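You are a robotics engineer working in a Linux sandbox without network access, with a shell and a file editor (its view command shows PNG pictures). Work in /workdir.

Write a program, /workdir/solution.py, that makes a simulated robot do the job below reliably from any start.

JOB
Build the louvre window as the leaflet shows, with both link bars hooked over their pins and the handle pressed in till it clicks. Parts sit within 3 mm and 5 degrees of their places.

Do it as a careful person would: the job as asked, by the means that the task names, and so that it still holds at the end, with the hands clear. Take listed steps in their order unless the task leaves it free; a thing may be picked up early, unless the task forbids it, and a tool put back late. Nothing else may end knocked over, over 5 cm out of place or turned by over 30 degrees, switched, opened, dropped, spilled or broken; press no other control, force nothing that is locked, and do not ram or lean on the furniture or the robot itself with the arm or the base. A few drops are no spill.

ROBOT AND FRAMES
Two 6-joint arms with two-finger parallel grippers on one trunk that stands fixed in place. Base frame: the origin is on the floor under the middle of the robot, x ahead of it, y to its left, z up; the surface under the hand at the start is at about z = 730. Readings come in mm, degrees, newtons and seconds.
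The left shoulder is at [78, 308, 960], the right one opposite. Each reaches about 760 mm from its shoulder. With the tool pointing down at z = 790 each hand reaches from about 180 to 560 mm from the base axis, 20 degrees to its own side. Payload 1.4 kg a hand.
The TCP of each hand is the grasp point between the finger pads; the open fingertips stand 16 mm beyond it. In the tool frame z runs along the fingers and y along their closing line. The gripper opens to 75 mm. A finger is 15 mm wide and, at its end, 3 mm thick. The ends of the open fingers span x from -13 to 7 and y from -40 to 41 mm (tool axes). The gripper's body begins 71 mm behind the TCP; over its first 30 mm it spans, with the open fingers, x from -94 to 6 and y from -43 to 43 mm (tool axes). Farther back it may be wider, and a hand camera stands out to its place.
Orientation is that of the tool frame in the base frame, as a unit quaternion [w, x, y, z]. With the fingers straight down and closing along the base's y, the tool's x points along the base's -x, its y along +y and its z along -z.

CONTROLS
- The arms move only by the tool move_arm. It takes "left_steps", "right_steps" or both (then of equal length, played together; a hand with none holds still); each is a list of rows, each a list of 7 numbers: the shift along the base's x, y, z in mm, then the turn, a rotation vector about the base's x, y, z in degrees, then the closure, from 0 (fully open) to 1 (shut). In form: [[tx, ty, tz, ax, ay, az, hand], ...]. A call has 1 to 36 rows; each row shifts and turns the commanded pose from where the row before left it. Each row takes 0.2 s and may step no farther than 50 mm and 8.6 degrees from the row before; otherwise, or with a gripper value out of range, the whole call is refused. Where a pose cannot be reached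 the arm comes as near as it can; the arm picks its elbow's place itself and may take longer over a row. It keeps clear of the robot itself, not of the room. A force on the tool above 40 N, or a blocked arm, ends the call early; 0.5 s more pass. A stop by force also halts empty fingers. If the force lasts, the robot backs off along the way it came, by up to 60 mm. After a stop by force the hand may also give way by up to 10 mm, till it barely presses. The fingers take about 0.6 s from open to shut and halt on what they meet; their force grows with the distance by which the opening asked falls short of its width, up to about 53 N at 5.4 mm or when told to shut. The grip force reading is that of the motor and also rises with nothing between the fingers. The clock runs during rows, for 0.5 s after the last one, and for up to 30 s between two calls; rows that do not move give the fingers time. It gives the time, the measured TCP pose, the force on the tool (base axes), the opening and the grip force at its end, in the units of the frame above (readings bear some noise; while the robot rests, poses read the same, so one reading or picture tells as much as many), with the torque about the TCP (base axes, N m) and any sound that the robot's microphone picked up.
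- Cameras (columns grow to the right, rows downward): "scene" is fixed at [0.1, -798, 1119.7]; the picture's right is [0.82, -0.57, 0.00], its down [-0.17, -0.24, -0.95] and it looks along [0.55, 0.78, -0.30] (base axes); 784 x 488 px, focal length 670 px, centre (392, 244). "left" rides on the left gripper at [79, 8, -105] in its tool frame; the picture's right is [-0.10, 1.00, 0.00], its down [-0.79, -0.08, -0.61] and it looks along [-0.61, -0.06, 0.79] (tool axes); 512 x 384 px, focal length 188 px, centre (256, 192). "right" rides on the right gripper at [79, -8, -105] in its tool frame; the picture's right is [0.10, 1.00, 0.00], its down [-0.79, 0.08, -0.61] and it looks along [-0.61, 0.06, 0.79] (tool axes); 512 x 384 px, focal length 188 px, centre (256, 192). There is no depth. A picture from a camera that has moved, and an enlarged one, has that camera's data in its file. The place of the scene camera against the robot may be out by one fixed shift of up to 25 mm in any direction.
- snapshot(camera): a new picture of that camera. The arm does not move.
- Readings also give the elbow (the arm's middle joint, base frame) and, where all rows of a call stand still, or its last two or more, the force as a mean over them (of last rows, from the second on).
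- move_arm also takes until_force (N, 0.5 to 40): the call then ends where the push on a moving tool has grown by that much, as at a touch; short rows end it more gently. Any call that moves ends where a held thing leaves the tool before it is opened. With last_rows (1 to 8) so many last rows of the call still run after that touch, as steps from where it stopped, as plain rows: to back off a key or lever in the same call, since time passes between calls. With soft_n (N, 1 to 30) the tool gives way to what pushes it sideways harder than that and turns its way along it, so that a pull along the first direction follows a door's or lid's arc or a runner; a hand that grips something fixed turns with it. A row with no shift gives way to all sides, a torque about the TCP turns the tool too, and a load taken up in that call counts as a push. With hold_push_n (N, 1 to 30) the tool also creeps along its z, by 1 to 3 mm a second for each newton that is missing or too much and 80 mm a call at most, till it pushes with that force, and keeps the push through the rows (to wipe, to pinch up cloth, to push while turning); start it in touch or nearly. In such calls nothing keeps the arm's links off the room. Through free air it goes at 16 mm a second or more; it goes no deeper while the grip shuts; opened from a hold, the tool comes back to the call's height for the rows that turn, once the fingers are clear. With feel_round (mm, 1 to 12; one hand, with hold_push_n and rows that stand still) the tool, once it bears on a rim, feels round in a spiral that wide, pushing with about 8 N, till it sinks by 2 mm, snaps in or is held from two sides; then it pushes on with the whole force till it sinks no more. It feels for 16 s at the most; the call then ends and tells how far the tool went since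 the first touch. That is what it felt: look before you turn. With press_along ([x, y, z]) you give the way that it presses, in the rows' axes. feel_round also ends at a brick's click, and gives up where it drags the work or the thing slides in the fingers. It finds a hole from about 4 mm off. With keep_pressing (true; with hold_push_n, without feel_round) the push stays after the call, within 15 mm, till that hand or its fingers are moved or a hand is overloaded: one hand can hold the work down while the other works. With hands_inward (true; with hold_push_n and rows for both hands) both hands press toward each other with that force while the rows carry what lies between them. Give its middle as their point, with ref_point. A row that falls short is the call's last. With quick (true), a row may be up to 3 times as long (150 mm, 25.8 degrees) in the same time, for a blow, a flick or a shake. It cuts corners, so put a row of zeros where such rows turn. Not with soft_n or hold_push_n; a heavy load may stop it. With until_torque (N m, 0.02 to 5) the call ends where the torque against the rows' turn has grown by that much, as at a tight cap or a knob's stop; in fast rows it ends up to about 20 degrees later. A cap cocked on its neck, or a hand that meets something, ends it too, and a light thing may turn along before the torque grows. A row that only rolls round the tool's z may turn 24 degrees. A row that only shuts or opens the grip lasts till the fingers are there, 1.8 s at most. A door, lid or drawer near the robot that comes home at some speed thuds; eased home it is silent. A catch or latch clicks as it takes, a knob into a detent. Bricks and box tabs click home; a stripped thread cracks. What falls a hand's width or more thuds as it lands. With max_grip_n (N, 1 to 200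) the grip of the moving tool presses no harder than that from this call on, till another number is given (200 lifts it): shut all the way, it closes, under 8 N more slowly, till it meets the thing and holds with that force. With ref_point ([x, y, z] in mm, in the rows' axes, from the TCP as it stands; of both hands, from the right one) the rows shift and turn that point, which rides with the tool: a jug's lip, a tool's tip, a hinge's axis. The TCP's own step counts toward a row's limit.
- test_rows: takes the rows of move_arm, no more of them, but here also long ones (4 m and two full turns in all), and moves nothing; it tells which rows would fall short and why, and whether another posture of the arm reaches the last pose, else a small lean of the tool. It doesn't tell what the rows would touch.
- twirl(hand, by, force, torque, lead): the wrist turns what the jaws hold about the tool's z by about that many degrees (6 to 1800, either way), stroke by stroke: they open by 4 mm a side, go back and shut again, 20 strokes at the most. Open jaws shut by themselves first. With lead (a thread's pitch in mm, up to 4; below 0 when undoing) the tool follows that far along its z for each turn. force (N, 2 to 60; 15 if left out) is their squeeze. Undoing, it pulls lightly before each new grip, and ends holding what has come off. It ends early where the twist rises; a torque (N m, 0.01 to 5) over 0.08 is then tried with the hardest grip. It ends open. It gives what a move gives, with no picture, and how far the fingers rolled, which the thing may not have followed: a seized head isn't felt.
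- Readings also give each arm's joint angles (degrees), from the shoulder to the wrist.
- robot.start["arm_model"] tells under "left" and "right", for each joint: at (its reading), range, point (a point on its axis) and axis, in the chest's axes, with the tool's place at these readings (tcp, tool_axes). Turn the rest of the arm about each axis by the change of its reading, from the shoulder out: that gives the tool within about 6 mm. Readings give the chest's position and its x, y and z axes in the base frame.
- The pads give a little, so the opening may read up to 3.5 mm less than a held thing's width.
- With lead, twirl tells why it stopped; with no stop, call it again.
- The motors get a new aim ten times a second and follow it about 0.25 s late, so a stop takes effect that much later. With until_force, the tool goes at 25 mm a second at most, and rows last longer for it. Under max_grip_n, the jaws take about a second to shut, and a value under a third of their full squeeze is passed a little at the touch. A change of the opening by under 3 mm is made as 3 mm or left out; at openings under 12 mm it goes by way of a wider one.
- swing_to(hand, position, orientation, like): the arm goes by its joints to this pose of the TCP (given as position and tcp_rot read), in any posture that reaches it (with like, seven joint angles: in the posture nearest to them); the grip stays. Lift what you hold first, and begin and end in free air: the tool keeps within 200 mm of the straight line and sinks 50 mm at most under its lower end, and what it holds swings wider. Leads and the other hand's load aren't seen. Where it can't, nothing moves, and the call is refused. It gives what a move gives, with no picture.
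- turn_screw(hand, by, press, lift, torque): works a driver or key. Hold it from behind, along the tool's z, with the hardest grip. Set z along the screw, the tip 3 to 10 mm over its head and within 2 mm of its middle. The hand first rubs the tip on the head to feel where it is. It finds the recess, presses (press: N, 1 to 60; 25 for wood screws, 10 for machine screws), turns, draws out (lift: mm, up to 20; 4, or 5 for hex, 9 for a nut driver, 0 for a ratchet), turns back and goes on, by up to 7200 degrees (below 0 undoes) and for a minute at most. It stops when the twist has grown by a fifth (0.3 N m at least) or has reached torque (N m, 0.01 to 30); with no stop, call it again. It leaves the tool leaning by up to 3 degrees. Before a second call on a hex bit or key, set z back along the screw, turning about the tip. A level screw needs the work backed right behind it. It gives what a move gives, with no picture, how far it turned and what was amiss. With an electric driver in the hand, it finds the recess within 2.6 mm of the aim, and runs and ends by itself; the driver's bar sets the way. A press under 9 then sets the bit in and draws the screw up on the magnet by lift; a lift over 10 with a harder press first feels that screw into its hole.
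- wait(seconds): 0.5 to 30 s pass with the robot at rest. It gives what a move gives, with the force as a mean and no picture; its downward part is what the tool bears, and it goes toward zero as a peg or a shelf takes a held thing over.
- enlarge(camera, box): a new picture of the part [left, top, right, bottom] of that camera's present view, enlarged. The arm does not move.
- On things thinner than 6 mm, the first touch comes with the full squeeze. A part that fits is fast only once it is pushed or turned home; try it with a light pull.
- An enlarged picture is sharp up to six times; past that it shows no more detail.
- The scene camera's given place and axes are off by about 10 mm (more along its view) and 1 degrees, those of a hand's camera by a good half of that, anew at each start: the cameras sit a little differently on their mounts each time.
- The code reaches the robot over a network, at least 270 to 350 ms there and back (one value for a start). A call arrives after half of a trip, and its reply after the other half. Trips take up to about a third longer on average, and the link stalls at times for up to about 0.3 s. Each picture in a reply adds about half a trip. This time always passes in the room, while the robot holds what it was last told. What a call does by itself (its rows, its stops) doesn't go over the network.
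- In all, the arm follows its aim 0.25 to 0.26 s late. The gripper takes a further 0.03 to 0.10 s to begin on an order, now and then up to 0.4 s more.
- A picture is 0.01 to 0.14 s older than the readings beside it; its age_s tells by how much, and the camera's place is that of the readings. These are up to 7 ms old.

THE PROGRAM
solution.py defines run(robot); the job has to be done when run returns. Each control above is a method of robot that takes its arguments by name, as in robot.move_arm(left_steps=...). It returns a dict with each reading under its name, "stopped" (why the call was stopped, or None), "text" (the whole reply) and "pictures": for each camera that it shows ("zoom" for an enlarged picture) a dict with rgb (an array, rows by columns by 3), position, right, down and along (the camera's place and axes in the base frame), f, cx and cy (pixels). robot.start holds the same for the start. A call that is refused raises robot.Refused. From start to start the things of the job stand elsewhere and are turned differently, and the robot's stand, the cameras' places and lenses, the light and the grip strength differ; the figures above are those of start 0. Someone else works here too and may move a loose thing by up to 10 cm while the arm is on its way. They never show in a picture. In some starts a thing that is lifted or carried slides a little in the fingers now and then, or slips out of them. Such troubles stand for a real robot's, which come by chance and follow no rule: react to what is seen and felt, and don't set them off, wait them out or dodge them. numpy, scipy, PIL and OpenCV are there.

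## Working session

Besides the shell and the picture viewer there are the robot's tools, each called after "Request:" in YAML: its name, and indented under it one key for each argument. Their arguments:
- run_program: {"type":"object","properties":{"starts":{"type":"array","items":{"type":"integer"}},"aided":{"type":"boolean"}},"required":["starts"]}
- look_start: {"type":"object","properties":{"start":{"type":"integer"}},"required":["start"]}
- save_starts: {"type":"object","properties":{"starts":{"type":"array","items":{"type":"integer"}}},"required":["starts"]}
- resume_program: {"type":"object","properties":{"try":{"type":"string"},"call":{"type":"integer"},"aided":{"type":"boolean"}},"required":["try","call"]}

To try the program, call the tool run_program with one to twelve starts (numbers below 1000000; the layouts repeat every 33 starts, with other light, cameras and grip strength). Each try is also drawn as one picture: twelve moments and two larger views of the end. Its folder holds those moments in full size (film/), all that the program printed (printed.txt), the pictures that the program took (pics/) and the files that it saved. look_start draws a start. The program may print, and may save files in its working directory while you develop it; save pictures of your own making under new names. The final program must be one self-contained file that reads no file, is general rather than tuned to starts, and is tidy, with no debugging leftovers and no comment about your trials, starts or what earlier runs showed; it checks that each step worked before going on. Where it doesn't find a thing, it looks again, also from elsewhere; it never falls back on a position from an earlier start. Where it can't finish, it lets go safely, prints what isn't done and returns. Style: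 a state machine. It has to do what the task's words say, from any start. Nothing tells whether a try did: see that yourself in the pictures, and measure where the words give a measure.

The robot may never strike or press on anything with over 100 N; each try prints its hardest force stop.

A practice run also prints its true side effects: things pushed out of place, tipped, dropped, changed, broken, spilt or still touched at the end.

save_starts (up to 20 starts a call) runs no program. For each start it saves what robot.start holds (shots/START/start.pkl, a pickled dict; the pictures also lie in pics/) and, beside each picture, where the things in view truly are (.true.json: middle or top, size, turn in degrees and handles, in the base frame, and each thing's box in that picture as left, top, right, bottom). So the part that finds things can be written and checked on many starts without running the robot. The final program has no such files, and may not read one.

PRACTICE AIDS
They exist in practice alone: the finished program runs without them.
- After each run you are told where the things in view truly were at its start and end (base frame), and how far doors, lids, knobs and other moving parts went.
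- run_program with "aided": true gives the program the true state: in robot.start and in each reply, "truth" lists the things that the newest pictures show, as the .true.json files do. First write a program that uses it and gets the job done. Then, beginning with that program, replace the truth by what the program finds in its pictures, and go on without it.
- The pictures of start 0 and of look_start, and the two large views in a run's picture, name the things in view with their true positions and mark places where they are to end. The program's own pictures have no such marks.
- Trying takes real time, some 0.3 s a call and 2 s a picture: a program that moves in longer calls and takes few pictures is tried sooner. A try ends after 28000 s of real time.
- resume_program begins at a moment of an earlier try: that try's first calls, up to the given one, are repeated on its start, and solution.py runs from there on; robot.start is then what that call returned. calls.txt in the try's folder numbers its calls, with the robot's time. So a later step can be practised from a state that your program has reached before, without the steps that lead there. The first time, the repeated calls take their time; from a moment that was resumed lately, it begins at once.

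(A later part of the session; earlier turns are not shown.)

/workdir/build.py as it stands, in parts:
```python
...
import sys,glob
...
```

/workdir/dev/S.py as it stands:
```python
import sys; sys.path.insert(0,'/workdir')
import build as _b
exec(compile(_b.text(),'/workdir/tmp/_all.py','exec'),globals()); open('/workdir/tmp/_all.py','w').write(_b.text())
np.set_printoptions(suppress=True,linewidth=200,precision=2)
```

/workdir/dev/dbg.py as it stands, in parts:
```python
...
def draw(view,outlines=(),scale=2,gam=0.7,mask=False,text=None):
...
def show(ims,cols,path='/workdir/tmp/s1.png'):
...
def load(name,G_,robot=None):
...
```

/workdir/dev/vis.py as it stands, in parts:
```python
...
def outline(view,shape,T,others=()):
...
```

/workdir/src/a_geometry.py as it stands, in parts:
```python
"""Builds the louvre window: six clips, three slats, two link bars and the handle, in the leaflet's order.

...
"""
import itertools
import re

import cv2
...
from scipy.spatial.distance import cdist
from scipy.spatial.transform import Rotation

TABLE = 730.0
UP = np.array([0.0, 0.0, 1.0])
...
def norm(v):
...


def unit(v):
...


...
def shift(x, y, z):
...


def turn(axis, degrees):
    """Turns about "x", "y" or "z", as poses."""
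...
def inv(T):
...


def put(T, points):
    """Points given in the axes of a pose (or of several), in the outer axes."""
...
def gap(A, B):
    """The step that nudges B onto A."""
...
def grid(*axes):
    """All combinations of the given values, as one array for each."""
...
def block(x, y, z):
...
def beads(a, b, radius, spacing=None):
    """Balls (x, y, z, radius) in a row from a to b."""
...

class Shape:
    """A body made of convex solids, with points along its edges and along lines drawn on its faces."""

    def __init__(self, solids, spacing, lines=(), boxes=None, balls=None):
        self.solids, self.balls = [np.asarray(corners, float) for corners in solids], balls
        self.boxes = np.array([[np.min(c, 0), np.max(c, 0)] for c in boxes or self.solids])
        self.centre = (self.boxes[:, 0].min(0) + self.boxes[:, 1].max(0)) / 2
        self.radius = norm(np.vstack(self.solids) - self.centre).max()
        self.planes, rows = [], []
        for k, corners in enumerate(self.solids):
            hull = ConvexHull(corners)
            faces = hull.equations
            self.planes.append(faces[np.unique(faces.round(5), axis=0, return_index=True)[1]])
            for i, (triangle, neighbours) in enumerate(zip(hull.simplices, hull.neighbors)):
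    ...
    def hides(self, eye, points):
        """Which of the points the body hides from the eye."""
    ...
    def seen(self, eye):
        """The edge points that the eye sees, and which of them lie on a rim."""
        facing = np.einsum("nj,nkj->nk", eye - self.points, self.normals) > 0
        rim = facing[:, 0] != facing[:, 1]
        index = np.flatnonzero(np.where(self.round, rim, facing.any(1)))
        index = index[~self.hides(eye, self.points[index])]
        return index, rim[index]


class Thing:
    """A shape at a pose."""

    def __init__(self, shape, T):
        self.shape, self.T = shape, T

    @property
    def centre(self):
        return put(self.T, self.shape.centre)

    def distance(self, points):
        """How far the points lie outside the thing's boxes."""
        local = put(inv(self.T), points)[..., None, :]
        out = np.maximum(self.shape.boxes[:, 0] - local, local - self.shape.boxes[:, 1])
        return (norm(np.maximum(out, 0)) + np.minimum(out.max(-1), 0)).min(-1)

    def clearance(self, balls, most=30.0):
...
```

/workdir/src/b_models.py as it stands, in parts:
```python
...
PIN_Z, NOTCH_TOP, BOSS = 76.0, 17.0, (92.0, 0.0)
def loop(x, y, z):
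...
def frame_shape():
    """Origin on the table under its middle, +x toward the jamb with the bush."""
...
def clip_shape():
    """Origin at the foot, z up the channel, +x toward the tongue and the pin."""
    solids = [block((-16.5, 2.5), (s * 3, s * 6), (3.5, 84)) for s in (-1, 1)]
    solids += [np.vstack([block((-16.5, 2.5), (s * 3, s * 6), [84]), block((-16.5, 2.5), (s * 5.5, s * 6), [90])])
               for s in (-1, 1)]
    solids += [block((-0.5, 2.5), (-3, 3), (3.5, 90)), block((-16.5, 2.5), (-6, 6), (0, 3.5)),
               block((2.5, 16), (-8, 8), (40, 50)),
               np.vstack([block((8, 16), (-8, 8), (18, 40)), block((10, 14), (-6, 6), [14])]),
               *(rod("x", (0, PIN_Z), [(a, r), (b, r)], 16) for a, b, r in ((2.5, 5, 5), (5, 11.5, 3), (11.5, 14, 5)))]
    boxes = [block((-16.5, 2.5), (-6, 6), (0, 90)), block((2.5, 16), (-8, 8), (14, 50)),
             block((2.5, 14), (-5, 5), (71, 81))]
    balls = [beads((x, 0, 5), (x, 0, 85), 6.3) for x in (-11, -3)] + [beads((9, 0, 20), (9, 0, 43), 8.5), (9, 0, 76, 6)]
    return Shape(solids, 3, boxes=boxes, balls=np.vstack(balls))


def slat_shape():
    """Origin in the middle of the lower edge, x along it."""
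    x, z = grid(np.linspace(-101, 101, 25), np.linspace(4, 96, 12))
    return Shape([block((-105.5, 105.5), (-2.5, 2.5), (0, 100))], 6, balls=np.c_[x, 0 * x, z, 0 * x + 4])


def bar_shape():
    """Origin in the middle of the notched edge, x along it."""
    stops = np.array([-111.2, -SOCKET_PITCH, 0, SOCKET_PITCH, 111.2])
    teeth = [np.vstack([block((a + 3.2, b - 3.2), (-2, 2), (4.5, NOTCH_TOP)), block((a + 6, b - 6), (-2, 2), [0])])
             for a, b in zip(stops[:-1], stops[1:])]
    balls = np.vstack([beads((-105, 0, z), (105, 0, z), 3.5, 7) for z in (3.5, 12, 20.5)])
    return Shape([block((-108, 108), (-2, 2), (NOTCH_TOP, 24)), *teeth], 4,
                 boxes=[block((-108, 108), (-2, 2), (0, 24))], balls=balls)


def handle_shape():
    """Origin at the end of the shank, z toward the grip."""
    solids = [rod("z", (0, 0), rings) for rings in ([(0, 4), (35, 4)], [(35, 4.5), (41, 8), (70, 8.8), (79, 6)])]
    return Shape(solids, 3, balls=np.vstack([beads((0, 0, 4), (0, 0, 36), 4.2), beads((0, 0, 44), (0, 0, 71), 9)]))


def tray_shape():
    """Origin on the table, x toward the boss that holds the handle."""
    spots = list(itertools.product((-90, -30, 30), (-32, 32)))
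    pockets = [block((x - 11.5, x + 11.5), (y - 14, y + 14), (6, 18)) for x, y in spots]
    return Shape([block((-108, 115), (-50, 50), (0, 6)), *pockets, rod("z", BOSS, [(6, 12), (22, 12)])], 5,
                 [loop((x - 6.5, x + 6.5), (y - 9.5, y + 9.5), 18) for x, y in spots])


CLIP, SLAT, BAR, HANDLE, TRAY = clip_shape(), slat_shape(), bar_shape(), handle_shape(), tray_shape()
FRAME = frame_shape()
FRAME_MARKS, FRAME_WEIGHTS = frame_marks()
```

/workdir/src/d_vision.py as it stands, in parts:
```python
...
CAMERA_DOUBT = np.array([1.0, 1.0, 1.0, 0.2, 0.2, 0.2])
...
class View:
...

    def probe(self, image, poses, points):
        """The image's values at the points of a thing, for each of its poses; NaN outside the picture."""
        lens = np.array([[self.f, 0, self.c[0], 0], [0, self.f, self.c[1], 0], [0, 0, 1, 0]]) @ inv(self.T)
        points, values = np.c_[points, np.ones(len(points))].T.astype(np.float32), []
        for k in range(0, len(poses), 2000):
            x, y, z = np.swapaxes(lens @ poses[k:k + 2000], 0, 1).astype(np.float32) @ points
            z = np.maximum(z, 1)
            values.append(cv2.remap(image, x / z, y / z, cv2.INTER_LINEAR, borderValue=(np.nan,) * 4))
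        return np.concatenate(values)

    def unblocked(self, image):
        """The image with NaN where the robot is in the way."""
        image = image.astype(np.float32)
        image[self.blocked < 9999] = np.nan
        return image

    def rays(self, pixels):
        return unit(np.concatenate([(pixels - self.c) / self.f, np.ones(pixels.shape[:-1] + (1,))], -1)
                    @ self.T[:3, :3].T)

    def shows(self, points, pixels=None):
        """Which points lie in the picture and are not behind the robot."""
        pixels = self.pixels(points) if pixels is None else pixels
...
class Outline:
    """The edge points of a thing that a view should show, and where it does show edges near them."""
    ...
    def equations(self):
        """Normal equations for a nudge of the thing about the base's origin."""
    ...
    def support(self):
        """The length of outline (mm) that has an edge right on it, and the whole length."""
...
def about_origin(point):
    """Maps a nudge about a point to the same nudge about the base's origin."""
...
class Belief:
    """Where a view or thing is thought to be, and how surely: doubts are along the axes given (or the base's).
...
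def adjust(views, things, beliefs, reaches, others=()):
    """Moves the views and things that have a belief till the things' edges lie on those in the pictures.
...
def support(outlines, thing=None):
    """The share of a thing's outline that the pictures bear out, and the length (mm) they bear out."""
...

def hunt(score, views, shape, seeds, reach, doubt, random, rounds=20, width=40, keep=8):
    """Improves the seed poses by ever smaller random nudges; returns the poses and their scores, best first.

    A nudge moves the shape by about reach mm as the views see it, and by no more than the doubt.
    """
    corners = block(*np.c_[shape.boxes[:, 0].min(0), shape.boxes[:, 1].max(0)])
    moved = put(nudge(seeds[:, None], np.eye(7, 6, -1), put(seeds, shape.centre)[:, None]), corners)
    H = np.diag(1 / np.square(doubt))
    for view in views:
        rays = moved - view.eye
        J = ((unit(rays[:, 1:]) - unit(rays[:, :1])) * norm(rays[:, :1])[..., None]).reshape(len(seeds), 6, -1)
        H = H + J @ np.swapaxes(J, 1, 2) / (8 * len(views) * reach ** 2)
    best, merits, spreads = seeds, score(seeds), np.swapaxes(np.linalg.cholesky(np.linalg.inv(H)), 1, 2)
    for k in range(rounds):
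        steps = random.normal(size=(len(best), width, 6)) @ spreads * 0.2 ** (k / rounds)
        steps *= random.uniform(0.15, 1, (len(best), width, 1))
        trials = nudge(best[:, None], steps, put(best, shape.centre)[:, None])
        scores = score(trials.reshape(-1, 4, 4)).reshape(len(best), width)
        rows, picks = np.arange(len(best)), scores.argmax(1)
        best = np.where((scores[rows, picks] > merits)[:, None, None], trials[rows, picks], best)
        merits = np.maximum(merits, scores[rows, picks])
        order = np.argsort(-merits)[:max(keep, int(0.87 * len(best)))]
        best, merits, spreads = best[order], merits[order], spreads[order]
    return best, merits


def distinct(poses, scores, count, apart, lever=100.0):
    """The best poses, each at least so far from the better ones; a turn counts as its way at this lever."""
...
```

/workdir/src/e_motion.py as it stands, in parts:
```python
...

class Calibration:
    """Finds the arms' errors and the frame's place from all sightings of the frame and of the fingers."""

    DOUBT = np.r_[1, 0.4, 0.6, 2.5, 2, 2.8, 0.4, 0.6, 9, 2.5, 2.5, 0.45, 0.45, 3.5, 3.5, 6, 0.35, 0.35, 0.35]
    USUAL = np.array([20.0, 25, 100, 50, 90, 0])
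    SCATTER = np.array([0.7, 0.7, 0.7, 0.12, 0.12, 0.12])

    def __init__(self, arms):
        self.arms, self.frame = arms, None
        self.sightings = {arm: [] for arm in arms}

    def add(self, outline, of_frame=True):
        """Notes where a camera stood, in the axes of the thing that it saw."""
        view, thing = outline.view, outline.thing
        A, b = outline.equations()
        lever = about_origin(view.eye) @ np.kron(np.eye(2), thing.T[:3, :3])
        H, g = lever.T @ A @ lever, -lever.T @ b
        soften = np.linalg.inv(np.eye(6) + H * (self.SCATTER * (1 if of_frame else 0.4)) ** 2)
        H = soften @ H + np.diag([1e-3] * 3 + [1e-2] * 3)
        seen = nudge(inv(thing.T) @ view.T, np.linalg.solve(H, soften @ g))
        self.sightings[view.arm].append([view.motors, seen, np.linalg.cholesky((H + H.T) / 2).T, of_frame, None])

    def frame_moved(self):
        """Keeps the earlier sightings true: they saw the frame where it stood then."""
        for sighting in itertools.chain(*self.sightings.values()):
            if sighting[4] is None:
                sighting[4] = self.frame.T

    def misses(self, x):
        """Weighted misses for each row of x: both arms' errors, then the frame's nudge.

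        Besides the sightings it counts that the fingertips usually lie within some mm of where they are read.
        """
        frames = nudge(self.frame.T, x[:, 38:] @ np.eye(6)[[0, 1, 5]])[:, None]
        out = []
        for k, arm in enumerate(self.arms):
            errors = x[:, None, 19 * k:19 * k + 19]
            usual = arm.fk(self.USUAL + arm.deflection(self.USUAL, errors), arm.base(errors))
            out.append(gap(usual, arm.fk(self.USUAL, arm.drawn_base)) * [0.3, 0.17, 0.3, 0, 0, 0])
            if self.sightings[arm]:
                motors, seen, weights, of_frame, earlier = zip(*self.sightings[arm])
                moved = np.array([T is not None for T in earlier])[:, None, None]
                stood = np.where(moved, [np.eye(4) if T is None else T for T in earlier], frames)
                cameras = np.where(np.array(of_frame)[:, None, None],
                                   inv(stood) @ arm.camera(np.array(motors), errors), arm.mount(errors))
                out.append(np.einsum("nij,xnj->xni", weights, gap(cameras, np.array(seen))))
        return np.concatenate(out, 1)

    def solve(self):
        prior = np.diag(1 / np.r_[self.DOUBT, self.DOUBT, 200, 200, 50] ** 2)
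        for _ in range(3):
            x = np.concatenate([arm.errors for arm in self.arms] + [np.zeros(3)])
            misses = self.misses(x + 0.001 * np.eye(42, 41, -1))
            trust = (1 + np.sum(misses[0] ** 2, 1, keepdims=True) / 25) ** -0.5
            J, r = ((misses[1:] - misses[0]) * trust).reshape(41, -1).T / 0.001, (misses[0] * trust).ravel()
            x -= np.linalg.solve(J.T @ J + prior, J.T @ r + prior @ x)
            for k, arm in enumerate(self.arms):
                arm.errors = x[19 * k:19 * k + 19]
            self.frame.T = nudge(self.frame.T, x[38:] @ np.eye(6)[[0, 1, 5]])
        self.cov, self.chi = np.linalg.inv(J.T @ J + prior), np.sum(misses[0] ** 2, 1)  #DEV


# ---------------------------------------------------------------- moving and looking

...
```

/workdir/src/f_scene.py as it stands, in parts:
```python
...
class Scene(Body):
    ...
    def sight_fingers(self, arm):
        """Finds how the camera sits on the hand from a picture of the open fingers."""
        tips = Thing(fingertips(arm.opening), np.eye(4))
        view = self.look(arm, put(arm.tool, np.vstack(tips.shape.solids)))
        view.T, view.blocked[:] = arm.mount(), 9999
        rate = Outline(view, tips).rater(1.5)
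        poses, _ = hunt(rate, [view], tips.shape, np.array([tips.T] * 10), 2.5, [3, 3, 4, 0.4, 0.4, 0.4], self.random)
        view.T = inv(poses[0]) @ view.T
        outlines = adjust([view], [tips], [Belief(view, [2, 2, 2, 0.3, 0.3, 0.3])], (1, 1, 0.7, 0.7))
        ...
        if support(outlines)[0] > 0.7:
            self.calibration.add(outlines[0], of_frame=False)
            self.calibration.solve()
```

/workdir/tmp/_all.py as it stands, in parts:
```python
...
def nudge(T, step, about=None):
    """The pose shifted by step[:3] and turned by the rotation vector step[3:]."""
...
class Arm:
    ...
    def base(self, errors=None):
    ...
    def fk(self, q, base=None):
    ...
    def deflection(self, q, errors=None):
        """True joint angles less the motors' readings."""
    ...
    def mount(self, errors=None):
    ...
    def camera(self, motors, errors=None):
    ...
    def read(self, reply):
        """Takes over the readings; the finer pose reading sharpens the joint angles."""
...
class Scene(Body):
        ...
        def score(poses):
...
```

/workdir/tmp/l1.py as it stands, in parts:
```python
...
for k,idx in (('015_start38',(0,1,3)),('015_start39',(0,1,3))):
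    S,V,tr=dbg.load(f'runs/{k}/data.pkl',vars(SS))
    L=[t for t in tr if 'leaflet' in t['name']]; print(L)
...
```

View /workdir/tmp/s1.png

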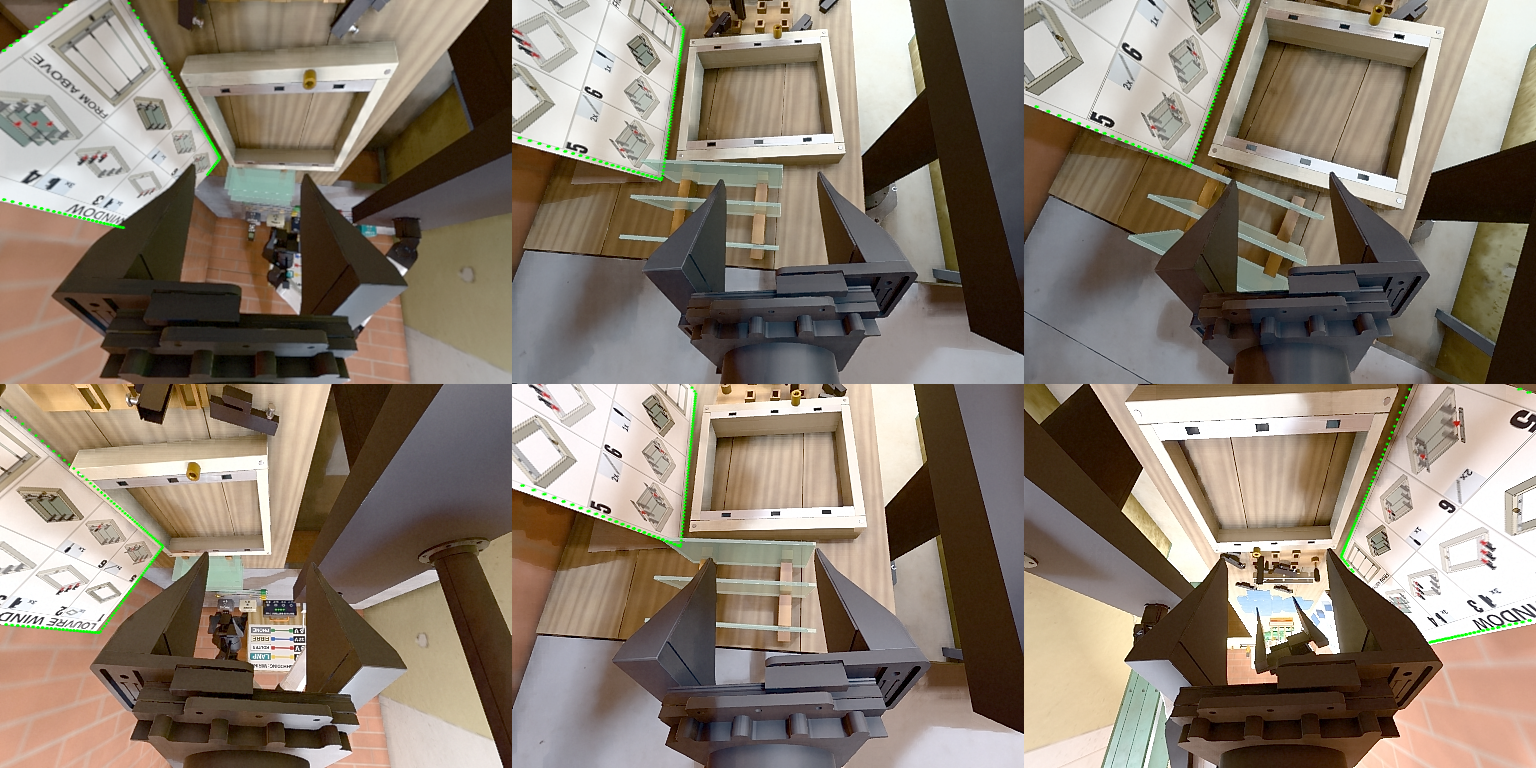

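```bash
cd /workdir && python - <<'E'
s=open('src/a_geometry.py').read()
s=s.replace("import itertools\nimport re\n","import functools\nimport itertools\nimport re\n")
s=s.replace("from scipy.spatial.transform import Rotation\n","from scipy.spatial.transform import Rotation\nfrom scipy.special import expit\n")
s=s.replace('''class Shape:
    """A body made of convex solids, with points along its edges and along lines drawn on its faces."""

    def __init__(self, solids, spacing, lines=(), boxes=None, balls=None):
        self.solids, self.balls = [np.asarray(corners, float) for corners in solids], balls
''','''def spiral(count):
    """Directions spread evenly over the sphere."""
    z, a = np.linspace(-1, 1, 2 * count + 1)[1::2], np.arange(count) * np.pi * (3 - np.sqrt(5))
    return np.c_[np.sqrt(1 - z ** 2) * np.cos(a), np.sqrt(1 - z ** 2) * np.sin(a), z]


DIRECTIONS = spiral(240)


class Shape:
    """A body made of convex solids, with points along its edges and along lines drawn on its faces.

    Boxes and balls stand for it where clearances are reckoned; its spots show its colour from any side.
    """

    def __init__(self, solids, spacing, lines=(), boxes=None, balls=None, colour=None, spots=None):
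        self.solids, self.balls = [np.asarray(corners, float) for corners in solids], balls
        self.colour, self.spots = colour, spots
''')
s=s.replace('''        return index, rim[index]

''','''        return index, rim[index]

    @functools.cached_property
    def aspects(self):
        """For each direction: points spread over the edges seen from there, the way across each, and if it is outermost."""
        rows = []
        for direction in DIRECTIONS:
            eye = self.centre + direction * max(250, 2 * self.radius)
            index, _ = self.seen(eye)
            points, rays = self.points[index], unit(self.points[index] - eye)
            across = np.cross(self.tangents[index], rays)
            length = self.length[index] * norm(across)
            across = unit(across) * np.where(np.sum(across * self.normals[index].sum(1), 1) < 0, -1, 1)[:, None]
            outer = ~self.hides(eye, points + 2 * across + 0.5 * self.radius * rays)
            way = np.cumsum(length * np.where(outer, 1, 0.4))
            rows.append(np.c_[points, across, outer][np.searchsorted(way, np.linspace(0, way[-1], 145)[1::2])])
        return np.array(rows, np.float32)

''')
open('src/a_geometry.py','w').write(s)

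s=open('src/b_models.py').read()
s=s.replace('''    return Shape(solids, 3, boxes=boxes, balls=np.vstack(balls))''','''    spots = np.vstack([block((-12, -2), [0], np.linspace(5, 85, 8)), block([12], [0], (22, 33, 45))])
    return Shape(solids, 3, boxes=boxes, balls=np.vstack(balls), colour="dark", spots=spots)''')
s=s.replace('''6, balls=np.c_[x, 0 * x, z, 0 * x + 4])''','''6, balls=np.c_[x, 0 * x, z, 0 * x + 4],
                 colour="green", spots=block(np.linspace(-100, 100, 9), [0], (30, 65, 99)))''')
s=s.replace('''    return Shape([block((-108, 108), (-2, 2), (NOTCH_TOP, 24)), *teeth], 4,
                 boxes=[block((-108, 108), (-2, 2), (0, 24))], balls=balls)''','''    return Shape([block((-108, 108), (-2, 2), (NOTCH_TOP, 24)), *teeth], 4, boxes=[block((-108, 108), (-2, 2), (0, 24))],
                 balls=balls, colour="pale", spots=block(np.linspace(-105, 105, 22), [0], [24]))''')
s=s.replace('''    return Shape(solids, 3, balls=np.vstack([beads((0, 0, 4), (0, 0, 36), 4.2), beads((0, 0, 44), (0, 0, 71), 9)]))''','''    balls = np.vstack([beads((0, 0, 4), (0, 0, 36), 4.2), beads((0, 0, 44), (0, 0, 71), 9)])
    return Shape(solids, 3, balls=balls, colour="dark", spots=block((-3, 3), (-3, 3), (43, 53, 63, 74)))''')
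s=s.replace('''                 [loop((x - 6.5, x + 6.5), (y - 9.5, y + 9.5), 18) for x, y in spots])
''','''                 [loop((x - 6.5, x + 6.5), (y - 9.5, y + 9.5), 18) for x, y in spots],
                 colour="orange", spots=block(np.linspace(-100, 107, 8), (-43, 0, 43), [6]))


def leaflet_shape():
    """A board that leans back; origin in the middle of its foot, x away from the reader."""
    x, y = grid(np.linspace(8, 124, 5), np.linspace(-196, 196, 8))
    steps = [block((z / 2, 195), (-210, 210), (z, z + 14)) for z in range(0, 255, 14)]
    return Shape([np.vstack([block((0, 2), (-210, 210), [0]), block((132, 134), (-210, 210), [265])])], 10,
                 boxes=steps, colour="pale", spots=np.c_[x, y, 2 * x])
''')
s=s.replace("FRAME = frame_shape()\n","FRAME, LEAFLET = frame_shape(), leaflet_shape()\n")
open('src/b_models.py','w').write(s)

s=open('src/d_vision.py').read()
s=s.replace('''    def probe(self, image, poses, points):
        """The image's values at the points of a thing, for each of its poses; NaN outside the picture."""
        lens = np.array([[self.f, 0, self.c[0], 0], [0, self.f, self.c[1], 0], [0, 0, 1, 0]]) @ inv(self.T)
        points, values = np.c_[points, np.ones(len(points))].T.astype(np.float32), []
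        for k in range(0, len(poses), 2000):
            x, y, z = np.swapaxes(lens @ poses[k:k + 2000], 0, 1).astype(np.float32) @ points
            z = np.maximum(z, 1)
            values.append(cv2.remap(image, x / z, y / z, cv2.INTER_LINEAR, borderValue=(np.nan,) * 4))
        return np.concatenate(values)
''','''    def probe(self, image, poses, points):
        """The image's values at the points of a thing, for each of its poses; NaN outside the picture."""
        lens = np.array([[self.f, 0, self.c[0], 0], [0, self.f, self.c[1], 0], [0, 0, 1, 0]]) @ inv(self.T)
        points, values = np.swapaxes(points, -1, -2).astype(np.float32), []
        for k in range(0, len(poses), 2000):
            M = (lens @ poses[k:k + 2000]).astype(np.float32)
            x, y, z = np.swapaxes(M[..., :3] @ (points[k:k + 2000] if points.ndim == 3 else points) + M[..., 3:], 0, 1)
            z = np.maximum(z, 1)
            values.append(cv2.remap(image, x / z, y / z, cv2.INTER_LINEAR, borderValue=(np.nan,) * 4))
        return np.concatenate(values)

    def likeness(self, colour):
        """How well each pixel fits a colour, from 0 to 1; the wood in the picture sets the scale."""
        red, green, blue = np.moveaxis(cv2.GaussianBlur(self.image, (0, 0), 0.8) + 1, -1, 0)
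        wood = (red - blue > 0.2 * green) & (green > 50)
        wood |= wood.sum() < 500
        warmth, light = (red - blue) / max(np.percentile((red - blue)[wood], 45), 25), green / np.median(green[wood])
        return {"dark": lambda: expit((0.5 - np.abs(warmth)) / 0.06) * expit((1.2 - light) / 0.08),
                "pale": lambda: expit((0.6 - warmth / light) / 0.1) * expit((red / np.median(red[wood]) - 0.85) / 0.06),
                "orange": lambda: expit((warmth / light - 1.35) / 0.12),
                "green": lambda: expit((1.08 - red / green) / 0.03) * expit((0.97 - blue / green) / 0.02)}[colour]()
''')
s=s.replace('''def hunt(score,''','''def appraiser(views, shape, centre, width):
    """A function that rates any poses of the shape by its colour and by the contrast over width mm across its edges."""
    images = []
    for view in views:
        blur = max(0.6 * width * view.f / norm(centre - view.eye), 0.6)
        layers = np.dstack([np.sqrt(view.image[..., ::2] + 4), view.likeness(shape.colour)])
        images.append(view.unblocked(cv2.GaussianBlur(layers, (0, 0), blur)))
    points, across, outer = np.split(shape.aspects, [3, 6], axis=2)
    pairs = np.concatenate([points - width * across, points + width * across], 1)

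    def rate(poses):
        total, seen = 0, 0
        for view, image in zip(views, images):
            aspect = ((put(inv(poses), view.eye) - shape.centre) @ DIRECTIONS.T).argmax(1)
            step = np.subtract(*np.split(view.probe(image, poses, pairs[aspect]), 2, axis=1))
            contrast = step[..., 0] ** 2 + step[..., 1] ** 2
            edges = contrast / (contrast + 1.0) + 0.5 * step[..., 2] * outer[aspect, :, 0]
            colour = view.probe(image, poses, shape.spots)[..., 2]
            total = total + np.nan_to_num(edges).mean(1) + 1.5 * np.nan_to_num(colour - 1).mean(1)
            seen = seen + np.isfinite(edges).mean(1)
        return total / np.maximum(seen, 0.7 * min(len(views), 3)) - np.maximum(1 - seen, 0)

    return lambda poses: np.concatenate([rate(poses[k:k + 4000]) for k in range(0, len(poses), 4000)])


def tint(views, colour, poses, points):
    """For each pose, how well the points show the colour: the mean over the views, less where few views see them."""
    values = np.array([view.probe(view.unblocked(view.likeness(colour)), poses, points) for view in views])
    return (np.nansum(values, 0) / np.maximum(np.isfinite(values).sum(0), min(len(views), 2))).mean(1)


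def hunt(score,''')
open('src/d_vision.py','w').write(s)
E
cat > tmp/f1.py <<'E'
import sys,pickle,time; sys.path.insert(0,'dev')
from S import *; import S as SS
rng=np.random.default_rng(0)
def search(views,shape,seeds,doubt,widths,prior=lambda T:0,count=60):
    poses=seeds; centre=put(seeds,shape.centre).mean(0)
    for k,width in enumerate(widths):
        rate=appraiser(views,shape,centre,width); score=lambda T:rate(T)+prior(T)
        poses=distinct(poses,score(poses),count//(k+1),2*width,shape.radius/2)
        poses,scores=hunt(score,views,shape,poses,2.5*width,doubt,rng,rounds=12,width=30,keep=count//(k+2))
    return poses,scores
ims=[]
for k in sys.argv[1:]:
    S,V,tr=dbg.load(f'runs/{k}/data.pkl',vars(SS))
    for v in V: v.T=v.arm.camera(v.motors)
    R=[v for v in V if getattr(v,'tag','')=='right']; L=[v for v in V if getattr(v,'tag','')=='left']; W=[V[i] for i in (0,1,2,3,6,7,8,9)]
    things=[]
    t=time.time(); x,y,yaw=grid(np.arange(460,860,25),np.arange(-900,400,25),np.arange(-16,17,8))
    P,sc=search(W+R,LEAFLET,shift(x,y,TABLE)@turn('z',yaw),[30,30,.01,.01,.01,8],(14,6))
    for T in distinct(P,sc,3,200): 
        s=sc[[np.allclose(T,p) for p in P].index(True)]; print('leaflet',gap(T,np.eye(4)),s); things.append(Thing(LEAFLET,T))
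    print(time.time()-t,[(a['centre'],a['yaw']) for a in tr if 'leaflet' in a['name']])
    t=time.time(); x,y,yaw=grid(np.arange(260,640,14),np.arange(-450,0,14),np.arange(0,360,10)); seeds=shift(x,y,TABLE)@turn('z',yaw)
    seeds=seeds[np.argsort(-tint(R,'orange',seeds,TRAY.spots))[:3000]]
    P,sc=search(R,TRAY,seeds,[15,15,.01,.01,.01,8],(5,2)); things.append(Thing(TRAY,P[0]))
    print('tray',gap(P[0],np.eye(4)),sc[:8],time.time()-t,[(a['centre']) for a in tr if 'handle' in a['name']])
    t=time.time(); x,y,yaw=grid(np.arange(260,640,14),np.arange(-520,0,4),np.arange(-20,21,3)); seeds=shift(x,y,TABLE+6)@turn('z',yaw)
    seeds=seeds[np.argsort(-tint(R,'pale',seeds,BAR.spots))[:3000]]
    P,sc=search(R,BAR,seeds,[15,15,2,5,1,5],(3,1.5))
    for T in distinct(P,sc,4,25,0): 
        s=sc[[np.allclose(T,p) for p in P].index(True)]; print('bar',gap(T,np.eye(4)),s); things.append(Thing(BAR,T))
    print(time.time()-t,[(a['centre'],a['tilt']) for a in tr if 'link bar' in a['name']])
    t=time.time(); x,y,yaw=grid(np.arange(260,640,14),np.arange(50,560,5),np.arange(-20,21,4)); seeds=shift(x,y,TABLE+6)@turn('z',yaw)
    seeds=seeds[np.argsort(-tint(L,'green',seeds,SLAT.spots))[:5000]]
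    P,sc=search(L,SLAT,seeds,[15,15,2,2,1,5],(3,1.5))
    for T in distinct(P,sc,4,25,0): 
        s=sc[[np.allclose(T,p) for p in P].index(True)]; print('slat',gap(T,np.eye(4)),s); things.append(Thing(SLAT,T))
    print(time.time()-t,[(a['centre'],a['tilt']) for a in tr if 'glass' in a['name']])
    for v in (R[0],R[3],L[1]): ims.append(dbg.draw(v,[Outline(v,t) for t in things],1))
dbg.show(ims,3)
E
python tmp/f1.py 015_start36 015_start38 015_start39
```

```text
leaflet [623.7  105.84 730.02  -0.02  -0.01   3.69] 0.9485224056243895
leaflet [ 655.65 -628.52  730.01   -0.      0.      2.79] 0.7428833416530065
leaflet [ 685.92 -861.    729.96   -0.02   -0.02   17.58] 0.44323838892437173
5.693652153015137 [([714.0, 111.0, 863.0], -87.0)]
tray [ 457.17 -162.73  729.98   -0.01   -0.     -1.12] [0.72 0.64] 2.9931719303131104 [[557.0, -156.0, 776.0]]
bar [639.49   4.73 740.17   3.44   3.69  11.52] 0.20852651079016998
bar [647.96 -26.68 739.73  -4.29   2.43  -7.4 ] 0.17273023253992983
3.450437545776367 [([462.0, -247.0, 748.0], 6), ([462.0, -287.0, 748.0], 0)]
slat [460.13 292.97 735.2   -0.19  -0.07   0.06] 0.751331063417288
slat [459.92 348.72 735.53   0.22   0.42   0.07] 0.685546025633812
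slat [459.64 403.46 732.43   0.77   0.76   0.24] 0.6371097564697266
1.1935067176818848 [([462.0, 400.0, 786.0], 0), ([462.0, 345.0, 786.0], 0), ([462.0, 290.0, 786.0], 0)]
leaflet [ 697.9  -676.41  729.96   -0.02   -0.02   -0.03] 1.0219052804482949
leaflet [672.58  31.07 729.99  -0.    -0.     4.01] 1.0202874755859375
4.9848222732543945 [([763.0, 39.0, 863.0], -85.0)]
tray [ 509.35 -210.92  730.01   -0.     -0.     -0.03] [0.68 0.62] 2.3735623359680176 [[604.0, -207.0, 776.0]]
bar [ 510.28 -336.95  735.09    7.23    0.53    0.08] 0.3483749299890855
bar [430.54 -71.55 740.79  18.02   1.33   4.59] 0.30008288524189936
bar [558.88 -66.94 739.9    2.5    0.63   5.3 ] 0.20512306094169616
bar [654.95 -86.28 735.94  -6.59  -0.77 -18.12] 0.14902693298520958
2.943118095397949 [([512.0, -297.0, 748.0], 0), ([512.0, -337.0, 748.0], 0)]
slat [512.03 297.11 732.77  -0.19   0.04   0.22] 0.8031624952952067
slat [513.87 351.88 732.29  -0.33  -0.5    0.54] 0.798613146018078
slat [509.93 241.9  733.29  -0.35   0.29  -0.1 ] 0.7452176411946615
1.3182322978973389 [([512.0, 350.0, 786.0], 0), ([512.0, 295.0, 786.0], 0), ([512.0, 240.0, 786.0], 0)]
leaflet [ 653.25 -686.29  729.99    0.02   -0.01    0.9 ] 0.7369456404731388
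leaflet [631.46  -3.06 729.99  -0.01  -0.01   7.48] 0.5954738654099502
leaflet [ 774.8  -892.73  729.97   -0.01   -0.01   -8.33] 0.413595892134167
5.619733572006226 [([713.0, 9.0, 863.0], -85.0)]
tray [ 455.02 -212.58  729.99   -0.02    0.01    1.08] [0.52 0.49] 2.354532480239868 [[554.0, -207.0, 776.0]]
bar [ 454.14 -339.54  735.3     2.99    0.78   -0.06] 0.8272023937792543
bar [ 456.08 -299.86  734.19    1.02    0.97    0.24] 0.7436555373222065
bar [ 422.11 -339.62  735.82    2.54    0.76   -0.04] 0.6457708212045522
bar [ 482.64 -339.12  735.      3.87    0.69   -0.07] 0.6166091045187838
2.9271347522735596 [([462.0, -297.0, 748.0], 0), ([462.0, -337.0, 748.0], 0)]
slat [460.34 352.11 734.09   0.26  -0.2   -0.06] 0.7276442050933838
slat [459.3  296.76 734.67   0.09   0.32   0.16] 0.7122839291890463
slat [459.23 241.91 734.59   0.04  -0.03   0.03] 0.6391436258951823
1.2135028839111328 [([462.0, 350.0, 786.0], 0), ([462.0, 295.0, 786.0], 0), ([462.0, 240.0, 786.0], 0)]
```

View /workdir/tmp/s1.png

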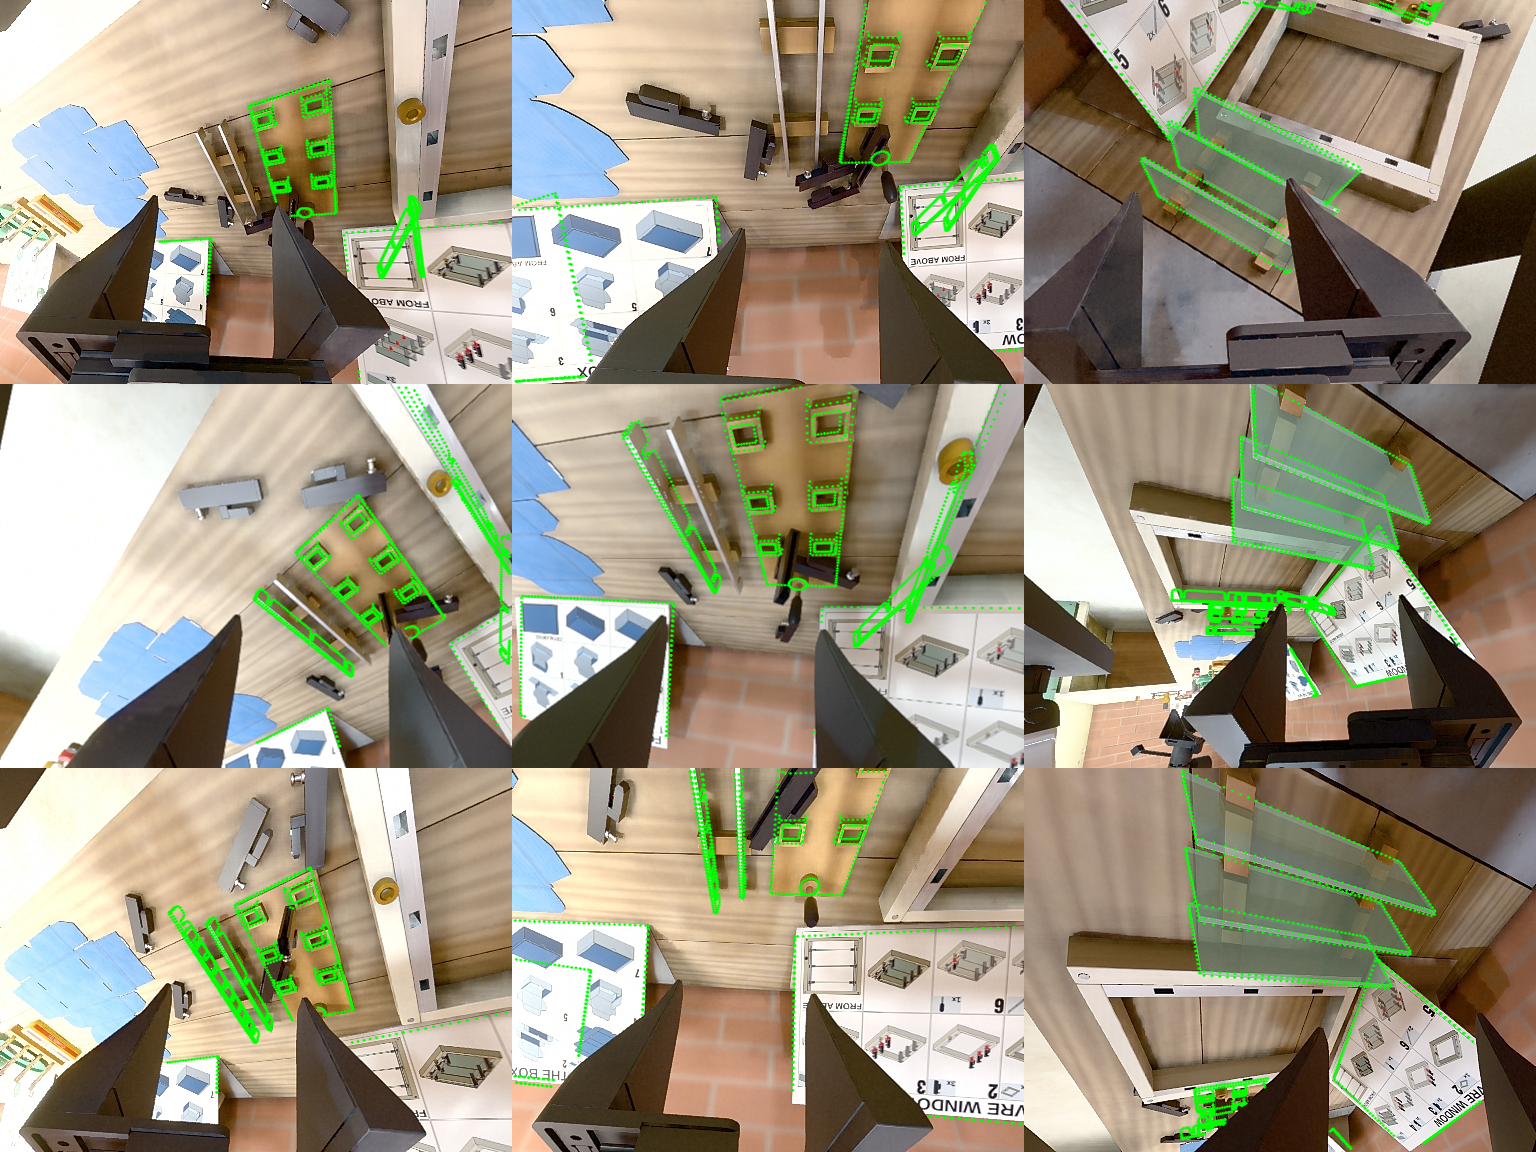

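```bash
cd /workdir && python - <<'E'
s=open('src/e_motion.py').read()
a=s.index("class Calibration:"); b=s.index("# ---------------------------------------------------------------- moving and looking")
s=s[:a]+'''class Calibration:
    """Finds the arms' errors from all sightings of the fingers and of landmarks that lie flat on the table."""

    DOUBT = np.r_[1, 0.4, 0.6, 2.5, 2, 2.8, 0.4, 0.6, 9, 2.5, 2.5, 0.45, 0.45, 3.5, 3.5, 6, 0.35, 0.35, 0.35]
    USUAL = np.array([20.0, 25, 100, 50, 90, 0])
    SCATTER = np.array([0.7, 0.7, 0.7, 0.12, 0.12, 0.12])
    FLAT = np.eye(6)[[0, 1, 5]]

    def __init__(self, arms):
        self.arms, self.landmarks = arms, []
        self.sightings = {arm: [] for arm in arms}

    def add(self, outline, on_hand=False):
        """Notes where a camera stood, in the axes of the thing that it saw."""
        view, thing = outline.view, outline.thing
        if not on_hand and thing not in self.landmarks:
            self.landmarks.append(thing)
        A, b = outline.equations()
        lever = about_origin(view.eye) @ np.kron(np.eye(2), thing.T[:3, :3])
        H, g = lever.T @ A @ lever, -lever.T @ b
        soften = np.linalg.inv(np.eye(6) + H * (self.SCATTER * (0.4 if on_hand else 1)) ** 2)
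        H = soften @ H + np.diag([1e-3] * 3 + [1e-2] * 3)
        seen = nudge(inv(thing.T) @ view.T, np.linalg.solve(H, soften @ g))
        landmark = -1 if on_hand else self.landmarks.index(thing)
        self.sightings[view.arm].append((view.motors, seen, np.linalg.cholesky((H + H.T) / 2).T, landmark))

    def misses(self, x):
        """Weighted misses for each row of x: both arms' errors, then a nudge for each landmark.

        Besides the sightings it counts that the fingertips usually lie within some mm of where they are read.
        """
        marks = nudge(np.array([thing.T for thing in self.landmarks]), x[:, 38:].reshape(len(x), -1, 3) @ self.FLAT)
        out = []
        for k, arm in enumerate(self.arms):
            errors = x[:, None, 19 * k:19 * k + 19]
            usual = arm.fk(self.USUAL + arm.deflection(self.USUAL, errors), arm.base(errors))
            out.append(gap(usual, arm.fk(self.USUAL, arm.drawn_base)) * [0.3, 0.17, 0.3, 0, 0, 0])
            if self.sightings[arm]:
                motors, seen, weights, landmark = map(np.array, zip(*self.sightings[arm]))
                cameras = np.where(landmark[:, None, None] < 0, arm.mount(errors),
                                   inv(marks)[:, landmark] @ arm.camera(motors, errors))
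                out.append(np.einsum("nij,xnj->xni", weights, gap(cameras, seen)))
        return np.concatenate(out, 1)

    def solve(self):
        prior = np.diag(1 / np.r_[self.DOUBT, self.DOUBT, [200, 200, 50] * len(self.landmarks)] ** 2)
        for _ in range(3):
            x = np.concatenate([arm.errors for arm in self.arms] + [np.zeros(3 * len(self.landmarks))])
            misses = self.misses(x + 0.001 * np.eye(len(x) + 1, len(x), -1))
            trust = (1 + np.sum(misses[0] ** 2, 1, keepdims=True) / 25) ** -0.5
            J, r = ((misses[1:] - misses[0]) * trust).reshape(len(x), -1).T / 0.001, (misses[0] * trust).ravel()
            x -= np.linalg.solve(J.T @ J + prior, J.T @ r + prior @ x)
            for k, arm in enumerate(self.arms):
                arm.errors = x[19 * k:19 * k + 19]
            for thing, step in zip(self.landmarks, x[38:].reshape(-1, 3)):
                thing.T = nudge(thing.T, step @ self.FLAT)
        self.cov, self.chi = np.linalg.inv(J.T @ J + prior), np.sum(misses[0] ** 2, 1)  #DEV


'''+s[b:]
open('src/e_motion.py','w').write(s)

s=open('src/d_vision.py').read()
a=s.index('        return {"dark"'); b=s.index("    def unblocked")
s=s[:a]+'''        if colour == "dark":
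            return expit((0.5 - np.abs(warmth)) / 0.06) * expit((1.2 - light) / 0.08)
        if colour == "pale":
            return expit((0.6 - warmth / light) / 0.1) * expit((red / np.median(red[wood]) - 0.85) / 0.06)
        if colour == "orange":
            return expit((warmth / light - 1.35) / 0.12)
        if colour == "green":
            return expit((1.08 - red / green) / 0.03) * expit((0.97 - blue / green) / 0.02)
        size = 2 * int(6 * self.f / (self.eye[2] - TABLE)) + 3
        return expit((cv2.morphologyEx(blue, cv2.MORPH_TOPHAT, np.ones((size, size))) - 22) / 6) * expit((0.8 - warmth) / 0.1)

'''+s[b:]
open('src/d_vision.py','w').write(s)
s=open('src/b_models.py').read()
s=s.replace('balls=balls, colour="pale"','balls=balls, colour="gleaming"')
open('src/b_models.py','w').write(s)
s=open('src/f_scene.py').read()
s=s.replace("of_frame=False","on_hand=True")
open('src/f_scene.py','w').write(s)
E
cat > dev/old.py <<'E'
"""loads run-015 data into the present classes"""
import S as SS, numpy as np, dbg
def load(k):
    S,V,tr=dbg.load(f'/workdir/runs/{k}/data.pkl',vars(SS)); c=S.calibration
    if not hasattr(c,'landmarks'):
        c.landmarks=[S.frame]
        for a in c.sightings: c.sightings[a]=[(m,s,w,0 if f else -1) for m,s,w,f,_ in c.sightings[a]]
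    for v in V: v.T=v.arm.camera(v.motors)
    return S,V,tr
E
cat > tmp/f2.py <<'E'
exec(open('tmp/f1.py').read().split('ims=[]')[0]); import old
ims=[]
for k in sys.argv[1:]:
    S,V,tr=old.load(k)
    R=[v for v in V if getattr(v,'tag','')=='right']
    x,y,yaw=grid(np.arange(260,640,14),np.arange(-450,0,14),np.arange(0,360,10)); seeds=shift(x,y,TABLE)@turn('z',yaw)
    seeds=seeds[np.argsort(-tint(R,'orange',seeds,TRAY.spots))[:3000]]
    P,sc=search(R,TRAY,seeds,[15,15,.01,.01,.01,8],(5,2)); tray=Thing(TRAY,P[0]); print(tray.T[:3,3],S.frame.T[:3,3])
    for v in R:
        v.T=T0=v.arm.camera(v.motors)
        O=adjust([v],[tray,S.frame],[Belief(v,3*CAMERA_DOUBT),Belief(tray,[3,3,.01,.01,.01,1])],(4,4,3,3,2,2,1.5,1.5))
        print([(round(support([o])[0],2),int(support([o])[1])) for o in O],gap(v.T,T0))
        for o in O:
            if support([o])[0]>.5 and support([o])[1]>300: S.calibration.add(o)
        S.calibration.solve()
    print(S.calibration.chi.round()); print(tray.T[:3,3],S.frame.T[:3,3],[a['centre'] for a in tr if 'frame' in a['name'] or 'handle' in a['name']])
    for v in R: v.T=v.arm.camera(v.motors)
    things=[]
    t=time.time(); x,y,yaw=grid(np.arange(260,640,14),np.arange(-520,0,4),np.arange(-20,21,3)); seeds=shift(x,y,TABLE+6)@turn('z',yaw)
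    seeds=seeds[np.argsort(-tint(R,BAR.colour,seeds,BAR.spots))[:3000]]
    P,sc=search(R,BAR,seeds,[15,15,2,5,1,5],(3,1.5))
    for T in distinct(P,sc,4,25,0): 
        s=sc[[np.allclose(T,p) for p in P].index(True)]; print('bar',gap(T,np.eye(4)),s); things.append(Thing(BAR,T))
    print(time.time()-t,[(a['centre'],a['tilt']) for a in tr if 'link bar' in a['name']])
    for v in (R[0],R[3]): ims.append(dbg.draw(v,[Outline(v,t) for t in things+[tray]],1))
    ims.append(np.repeat((255*R[3].likeness('gleaming')).astype('uint8')[...,None],3,2))
dbg.show(ims,3)
E
python tmp/f2.py 015_start36 015_start38 015_start39
```

```text
[ 456.91 -161.79  730.01] [415.68 105.13 730.  ]
[(np.float64(0.71), 985), (np.float64(0.38), 446)] [-1.43 -0.1  -5.63  0.36 -0.93 -0.2 ]
[(np.float64(0.52), 680), (np.float64(0.44), 1225)] [-3.7  -7.6  -0.21  0.31 -0.49 -0.17]
[(np.float64(0.72), 987), (np.float64(0.4), 1000)] [-2.86 -1.86  0.45  0.17 -0.08 -0.34]
[(np.float64(0.79), 829), (np.float64(0.75), 337)] [-0.91  1.06 -1.43  0.26 -0.15  0.2 ]
[(np.float64(0.79), 750), (np.float64(0.77), 445)] [-0.32  1.51 -0.5   0.02 -0.22  0.25]
[(np.float64(0.8), 862), (np.float64(0.72), 421)] [ 0.36 -0.23 -0.74  0.12 -0.08  0.01]
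[ 1.  6.  8.  0.  3.  3.  0.  7.  3.  2.  4.  6. 22. 10.  0.  2.  4.  2.  5.  3.  1.]
[ 460.99 -157.15  730.01] [415.48 104.89 730.  ] [[418.0, 104.0, 761.0], [557.0, -156.0, 776.0]]
bar [ 461.8  -246.33  737.11    5.96   -0.3    -0.45] 0.48934673248453353
bar [ 438.97 -286.54  737.19    1.89    0.09    0.26] 0.47399721225770575
bar [ 436.1  -245.9   736.65    5.81    0.16   -0.2 ] 0.429912031366584
bar [ 492.15 -246.08  737.29    7.13   -0.16   -0.43] 0.29624582332826654
3.346182346343994 [([462.0, -247.0, 748.0], 6), ([462.0, -287.0, 748.0], 0)]
[ 508.95 -210.63  730.  ] [463.14  50.75 730.  ]
[(np.float64(0.76), 1046), (np.float64(0.8), 658)] [-0.09  0.3  -0.42  0.41 -0.32 -0.05]
[(np.float64(0.5), 655), (np.float64(0.3), 733)] [-1.38 -0.77  1.74 -0.09 -0.31 -0.15]
[(np.float64(0.47), 615), (np.float64(0.58), 1268)] [-0.95  3.29  0.33 -0.05 -0.36 -0.23]
[(np.float64(0.75), 986), (np.float64(0.79), 793)] [-0.52  0.51 -0.71  0.06 -0.22  0.14]
[(np.float64(0.57), 810), (np.float64(0.66), 891)] [ 1.48 -6.68  1.95  0.75  0.69  0.55]
[(np.float64(0.76), 1107), (np.float64(0.75), 966)] [-1.4   2.47 -0.73 -0.12 -0.11 -0.17]
[ 1. 10.  2.  3.  1.  3.  0.  3.  4.  1.  6.  8.  2.  7.  1.  9.  2.  2. 59. 26.  5.  3.]
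[ 511.11 -206.32  730.  ] [462.97  50.57 730.  ] [[464.0, 49.0, 761.0], [604.0, -207.0, 776.0]]
bar [ 501.21 -329.9   736.15   17.88    0.2    -0.32] 0.5668651507450985
bar [ 499.72 -286.35  736.53   25.64   -0.42   -0.02] 0.5475539060739371
bar [ 473.21 -331.51  735.74   12.86    0.22   -0.2 ] 0.4524746860949521
bar [ 469.53 -295.92  735.76    2.22   -0.26   -0.01] 0.39537154796511625
2.3321638107299805 [([512.0, -297.0, 748.0], 0), ([512.0, -337.0, 748.0], 0)]
[ 458.51 -211.06  730.01] [419.93  39.17 730.  ]
[(np.float64(0.78), 1073), (np.float64(0.87), 1061)] [ 0.45 -1.64 -0.82  0.79 -0.24 -0.26]
[(np.float64(0.26), 347), (np.float64(0.32), 516)] [-1.03 -3.19  2.86 -0.04 -0.34  0.  ]
[(np.float64(0.25), 320), (np.float64(0.22), 213)] [-0.75  0.51  0.12  0.05 -0.47 -0.1 ]
[(np.float64(0.74), 633), (np.float64(0.81), 760)] [-2.11  0.7  -0.66  0.05 -0.23 -0.25]
[(np.float64(0.61), 696), (np.float64(0.76), 819)] [-1.07 -4.42  3.08  0.43  0.47  0.28]
[(np.float64(0.71), 701), (np.float64(0.84), 786)] [-0.57  1.79 -0.55 -0.06 -0.23 -0.23]
[ 1.  9.  4.  1.  1.  2.  1.  1.  1.  0.  6. 21.  2.  6.  1.  6. 27. 18.  3.  4.]
[ 459.74 -206.76  730.01] [420.05  39.72 730.  ] [[422.0, 39.0, 761.0], [554.0, -207.0, 776.0]]
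bar [ 458.72 -338.78  731.61    0.88   -0.45    0.29] 0.6200500719809119
bar [ 461.79 -297.07  732.22    2.38    0.62    0.06] 0.5773128607334235
bar [ 431.88 -339.69  731.67   -0.42    0.25    0.4 ] 0.4535206187855113
bar [ 429.82 -296.61  732.23    3.57    1.47    0.36] 0.4392078573053534
2.663123846054077 [([462.0, -297.0, 748.0], 0), ([462.0, -337.0, 748.0], 0)]
```

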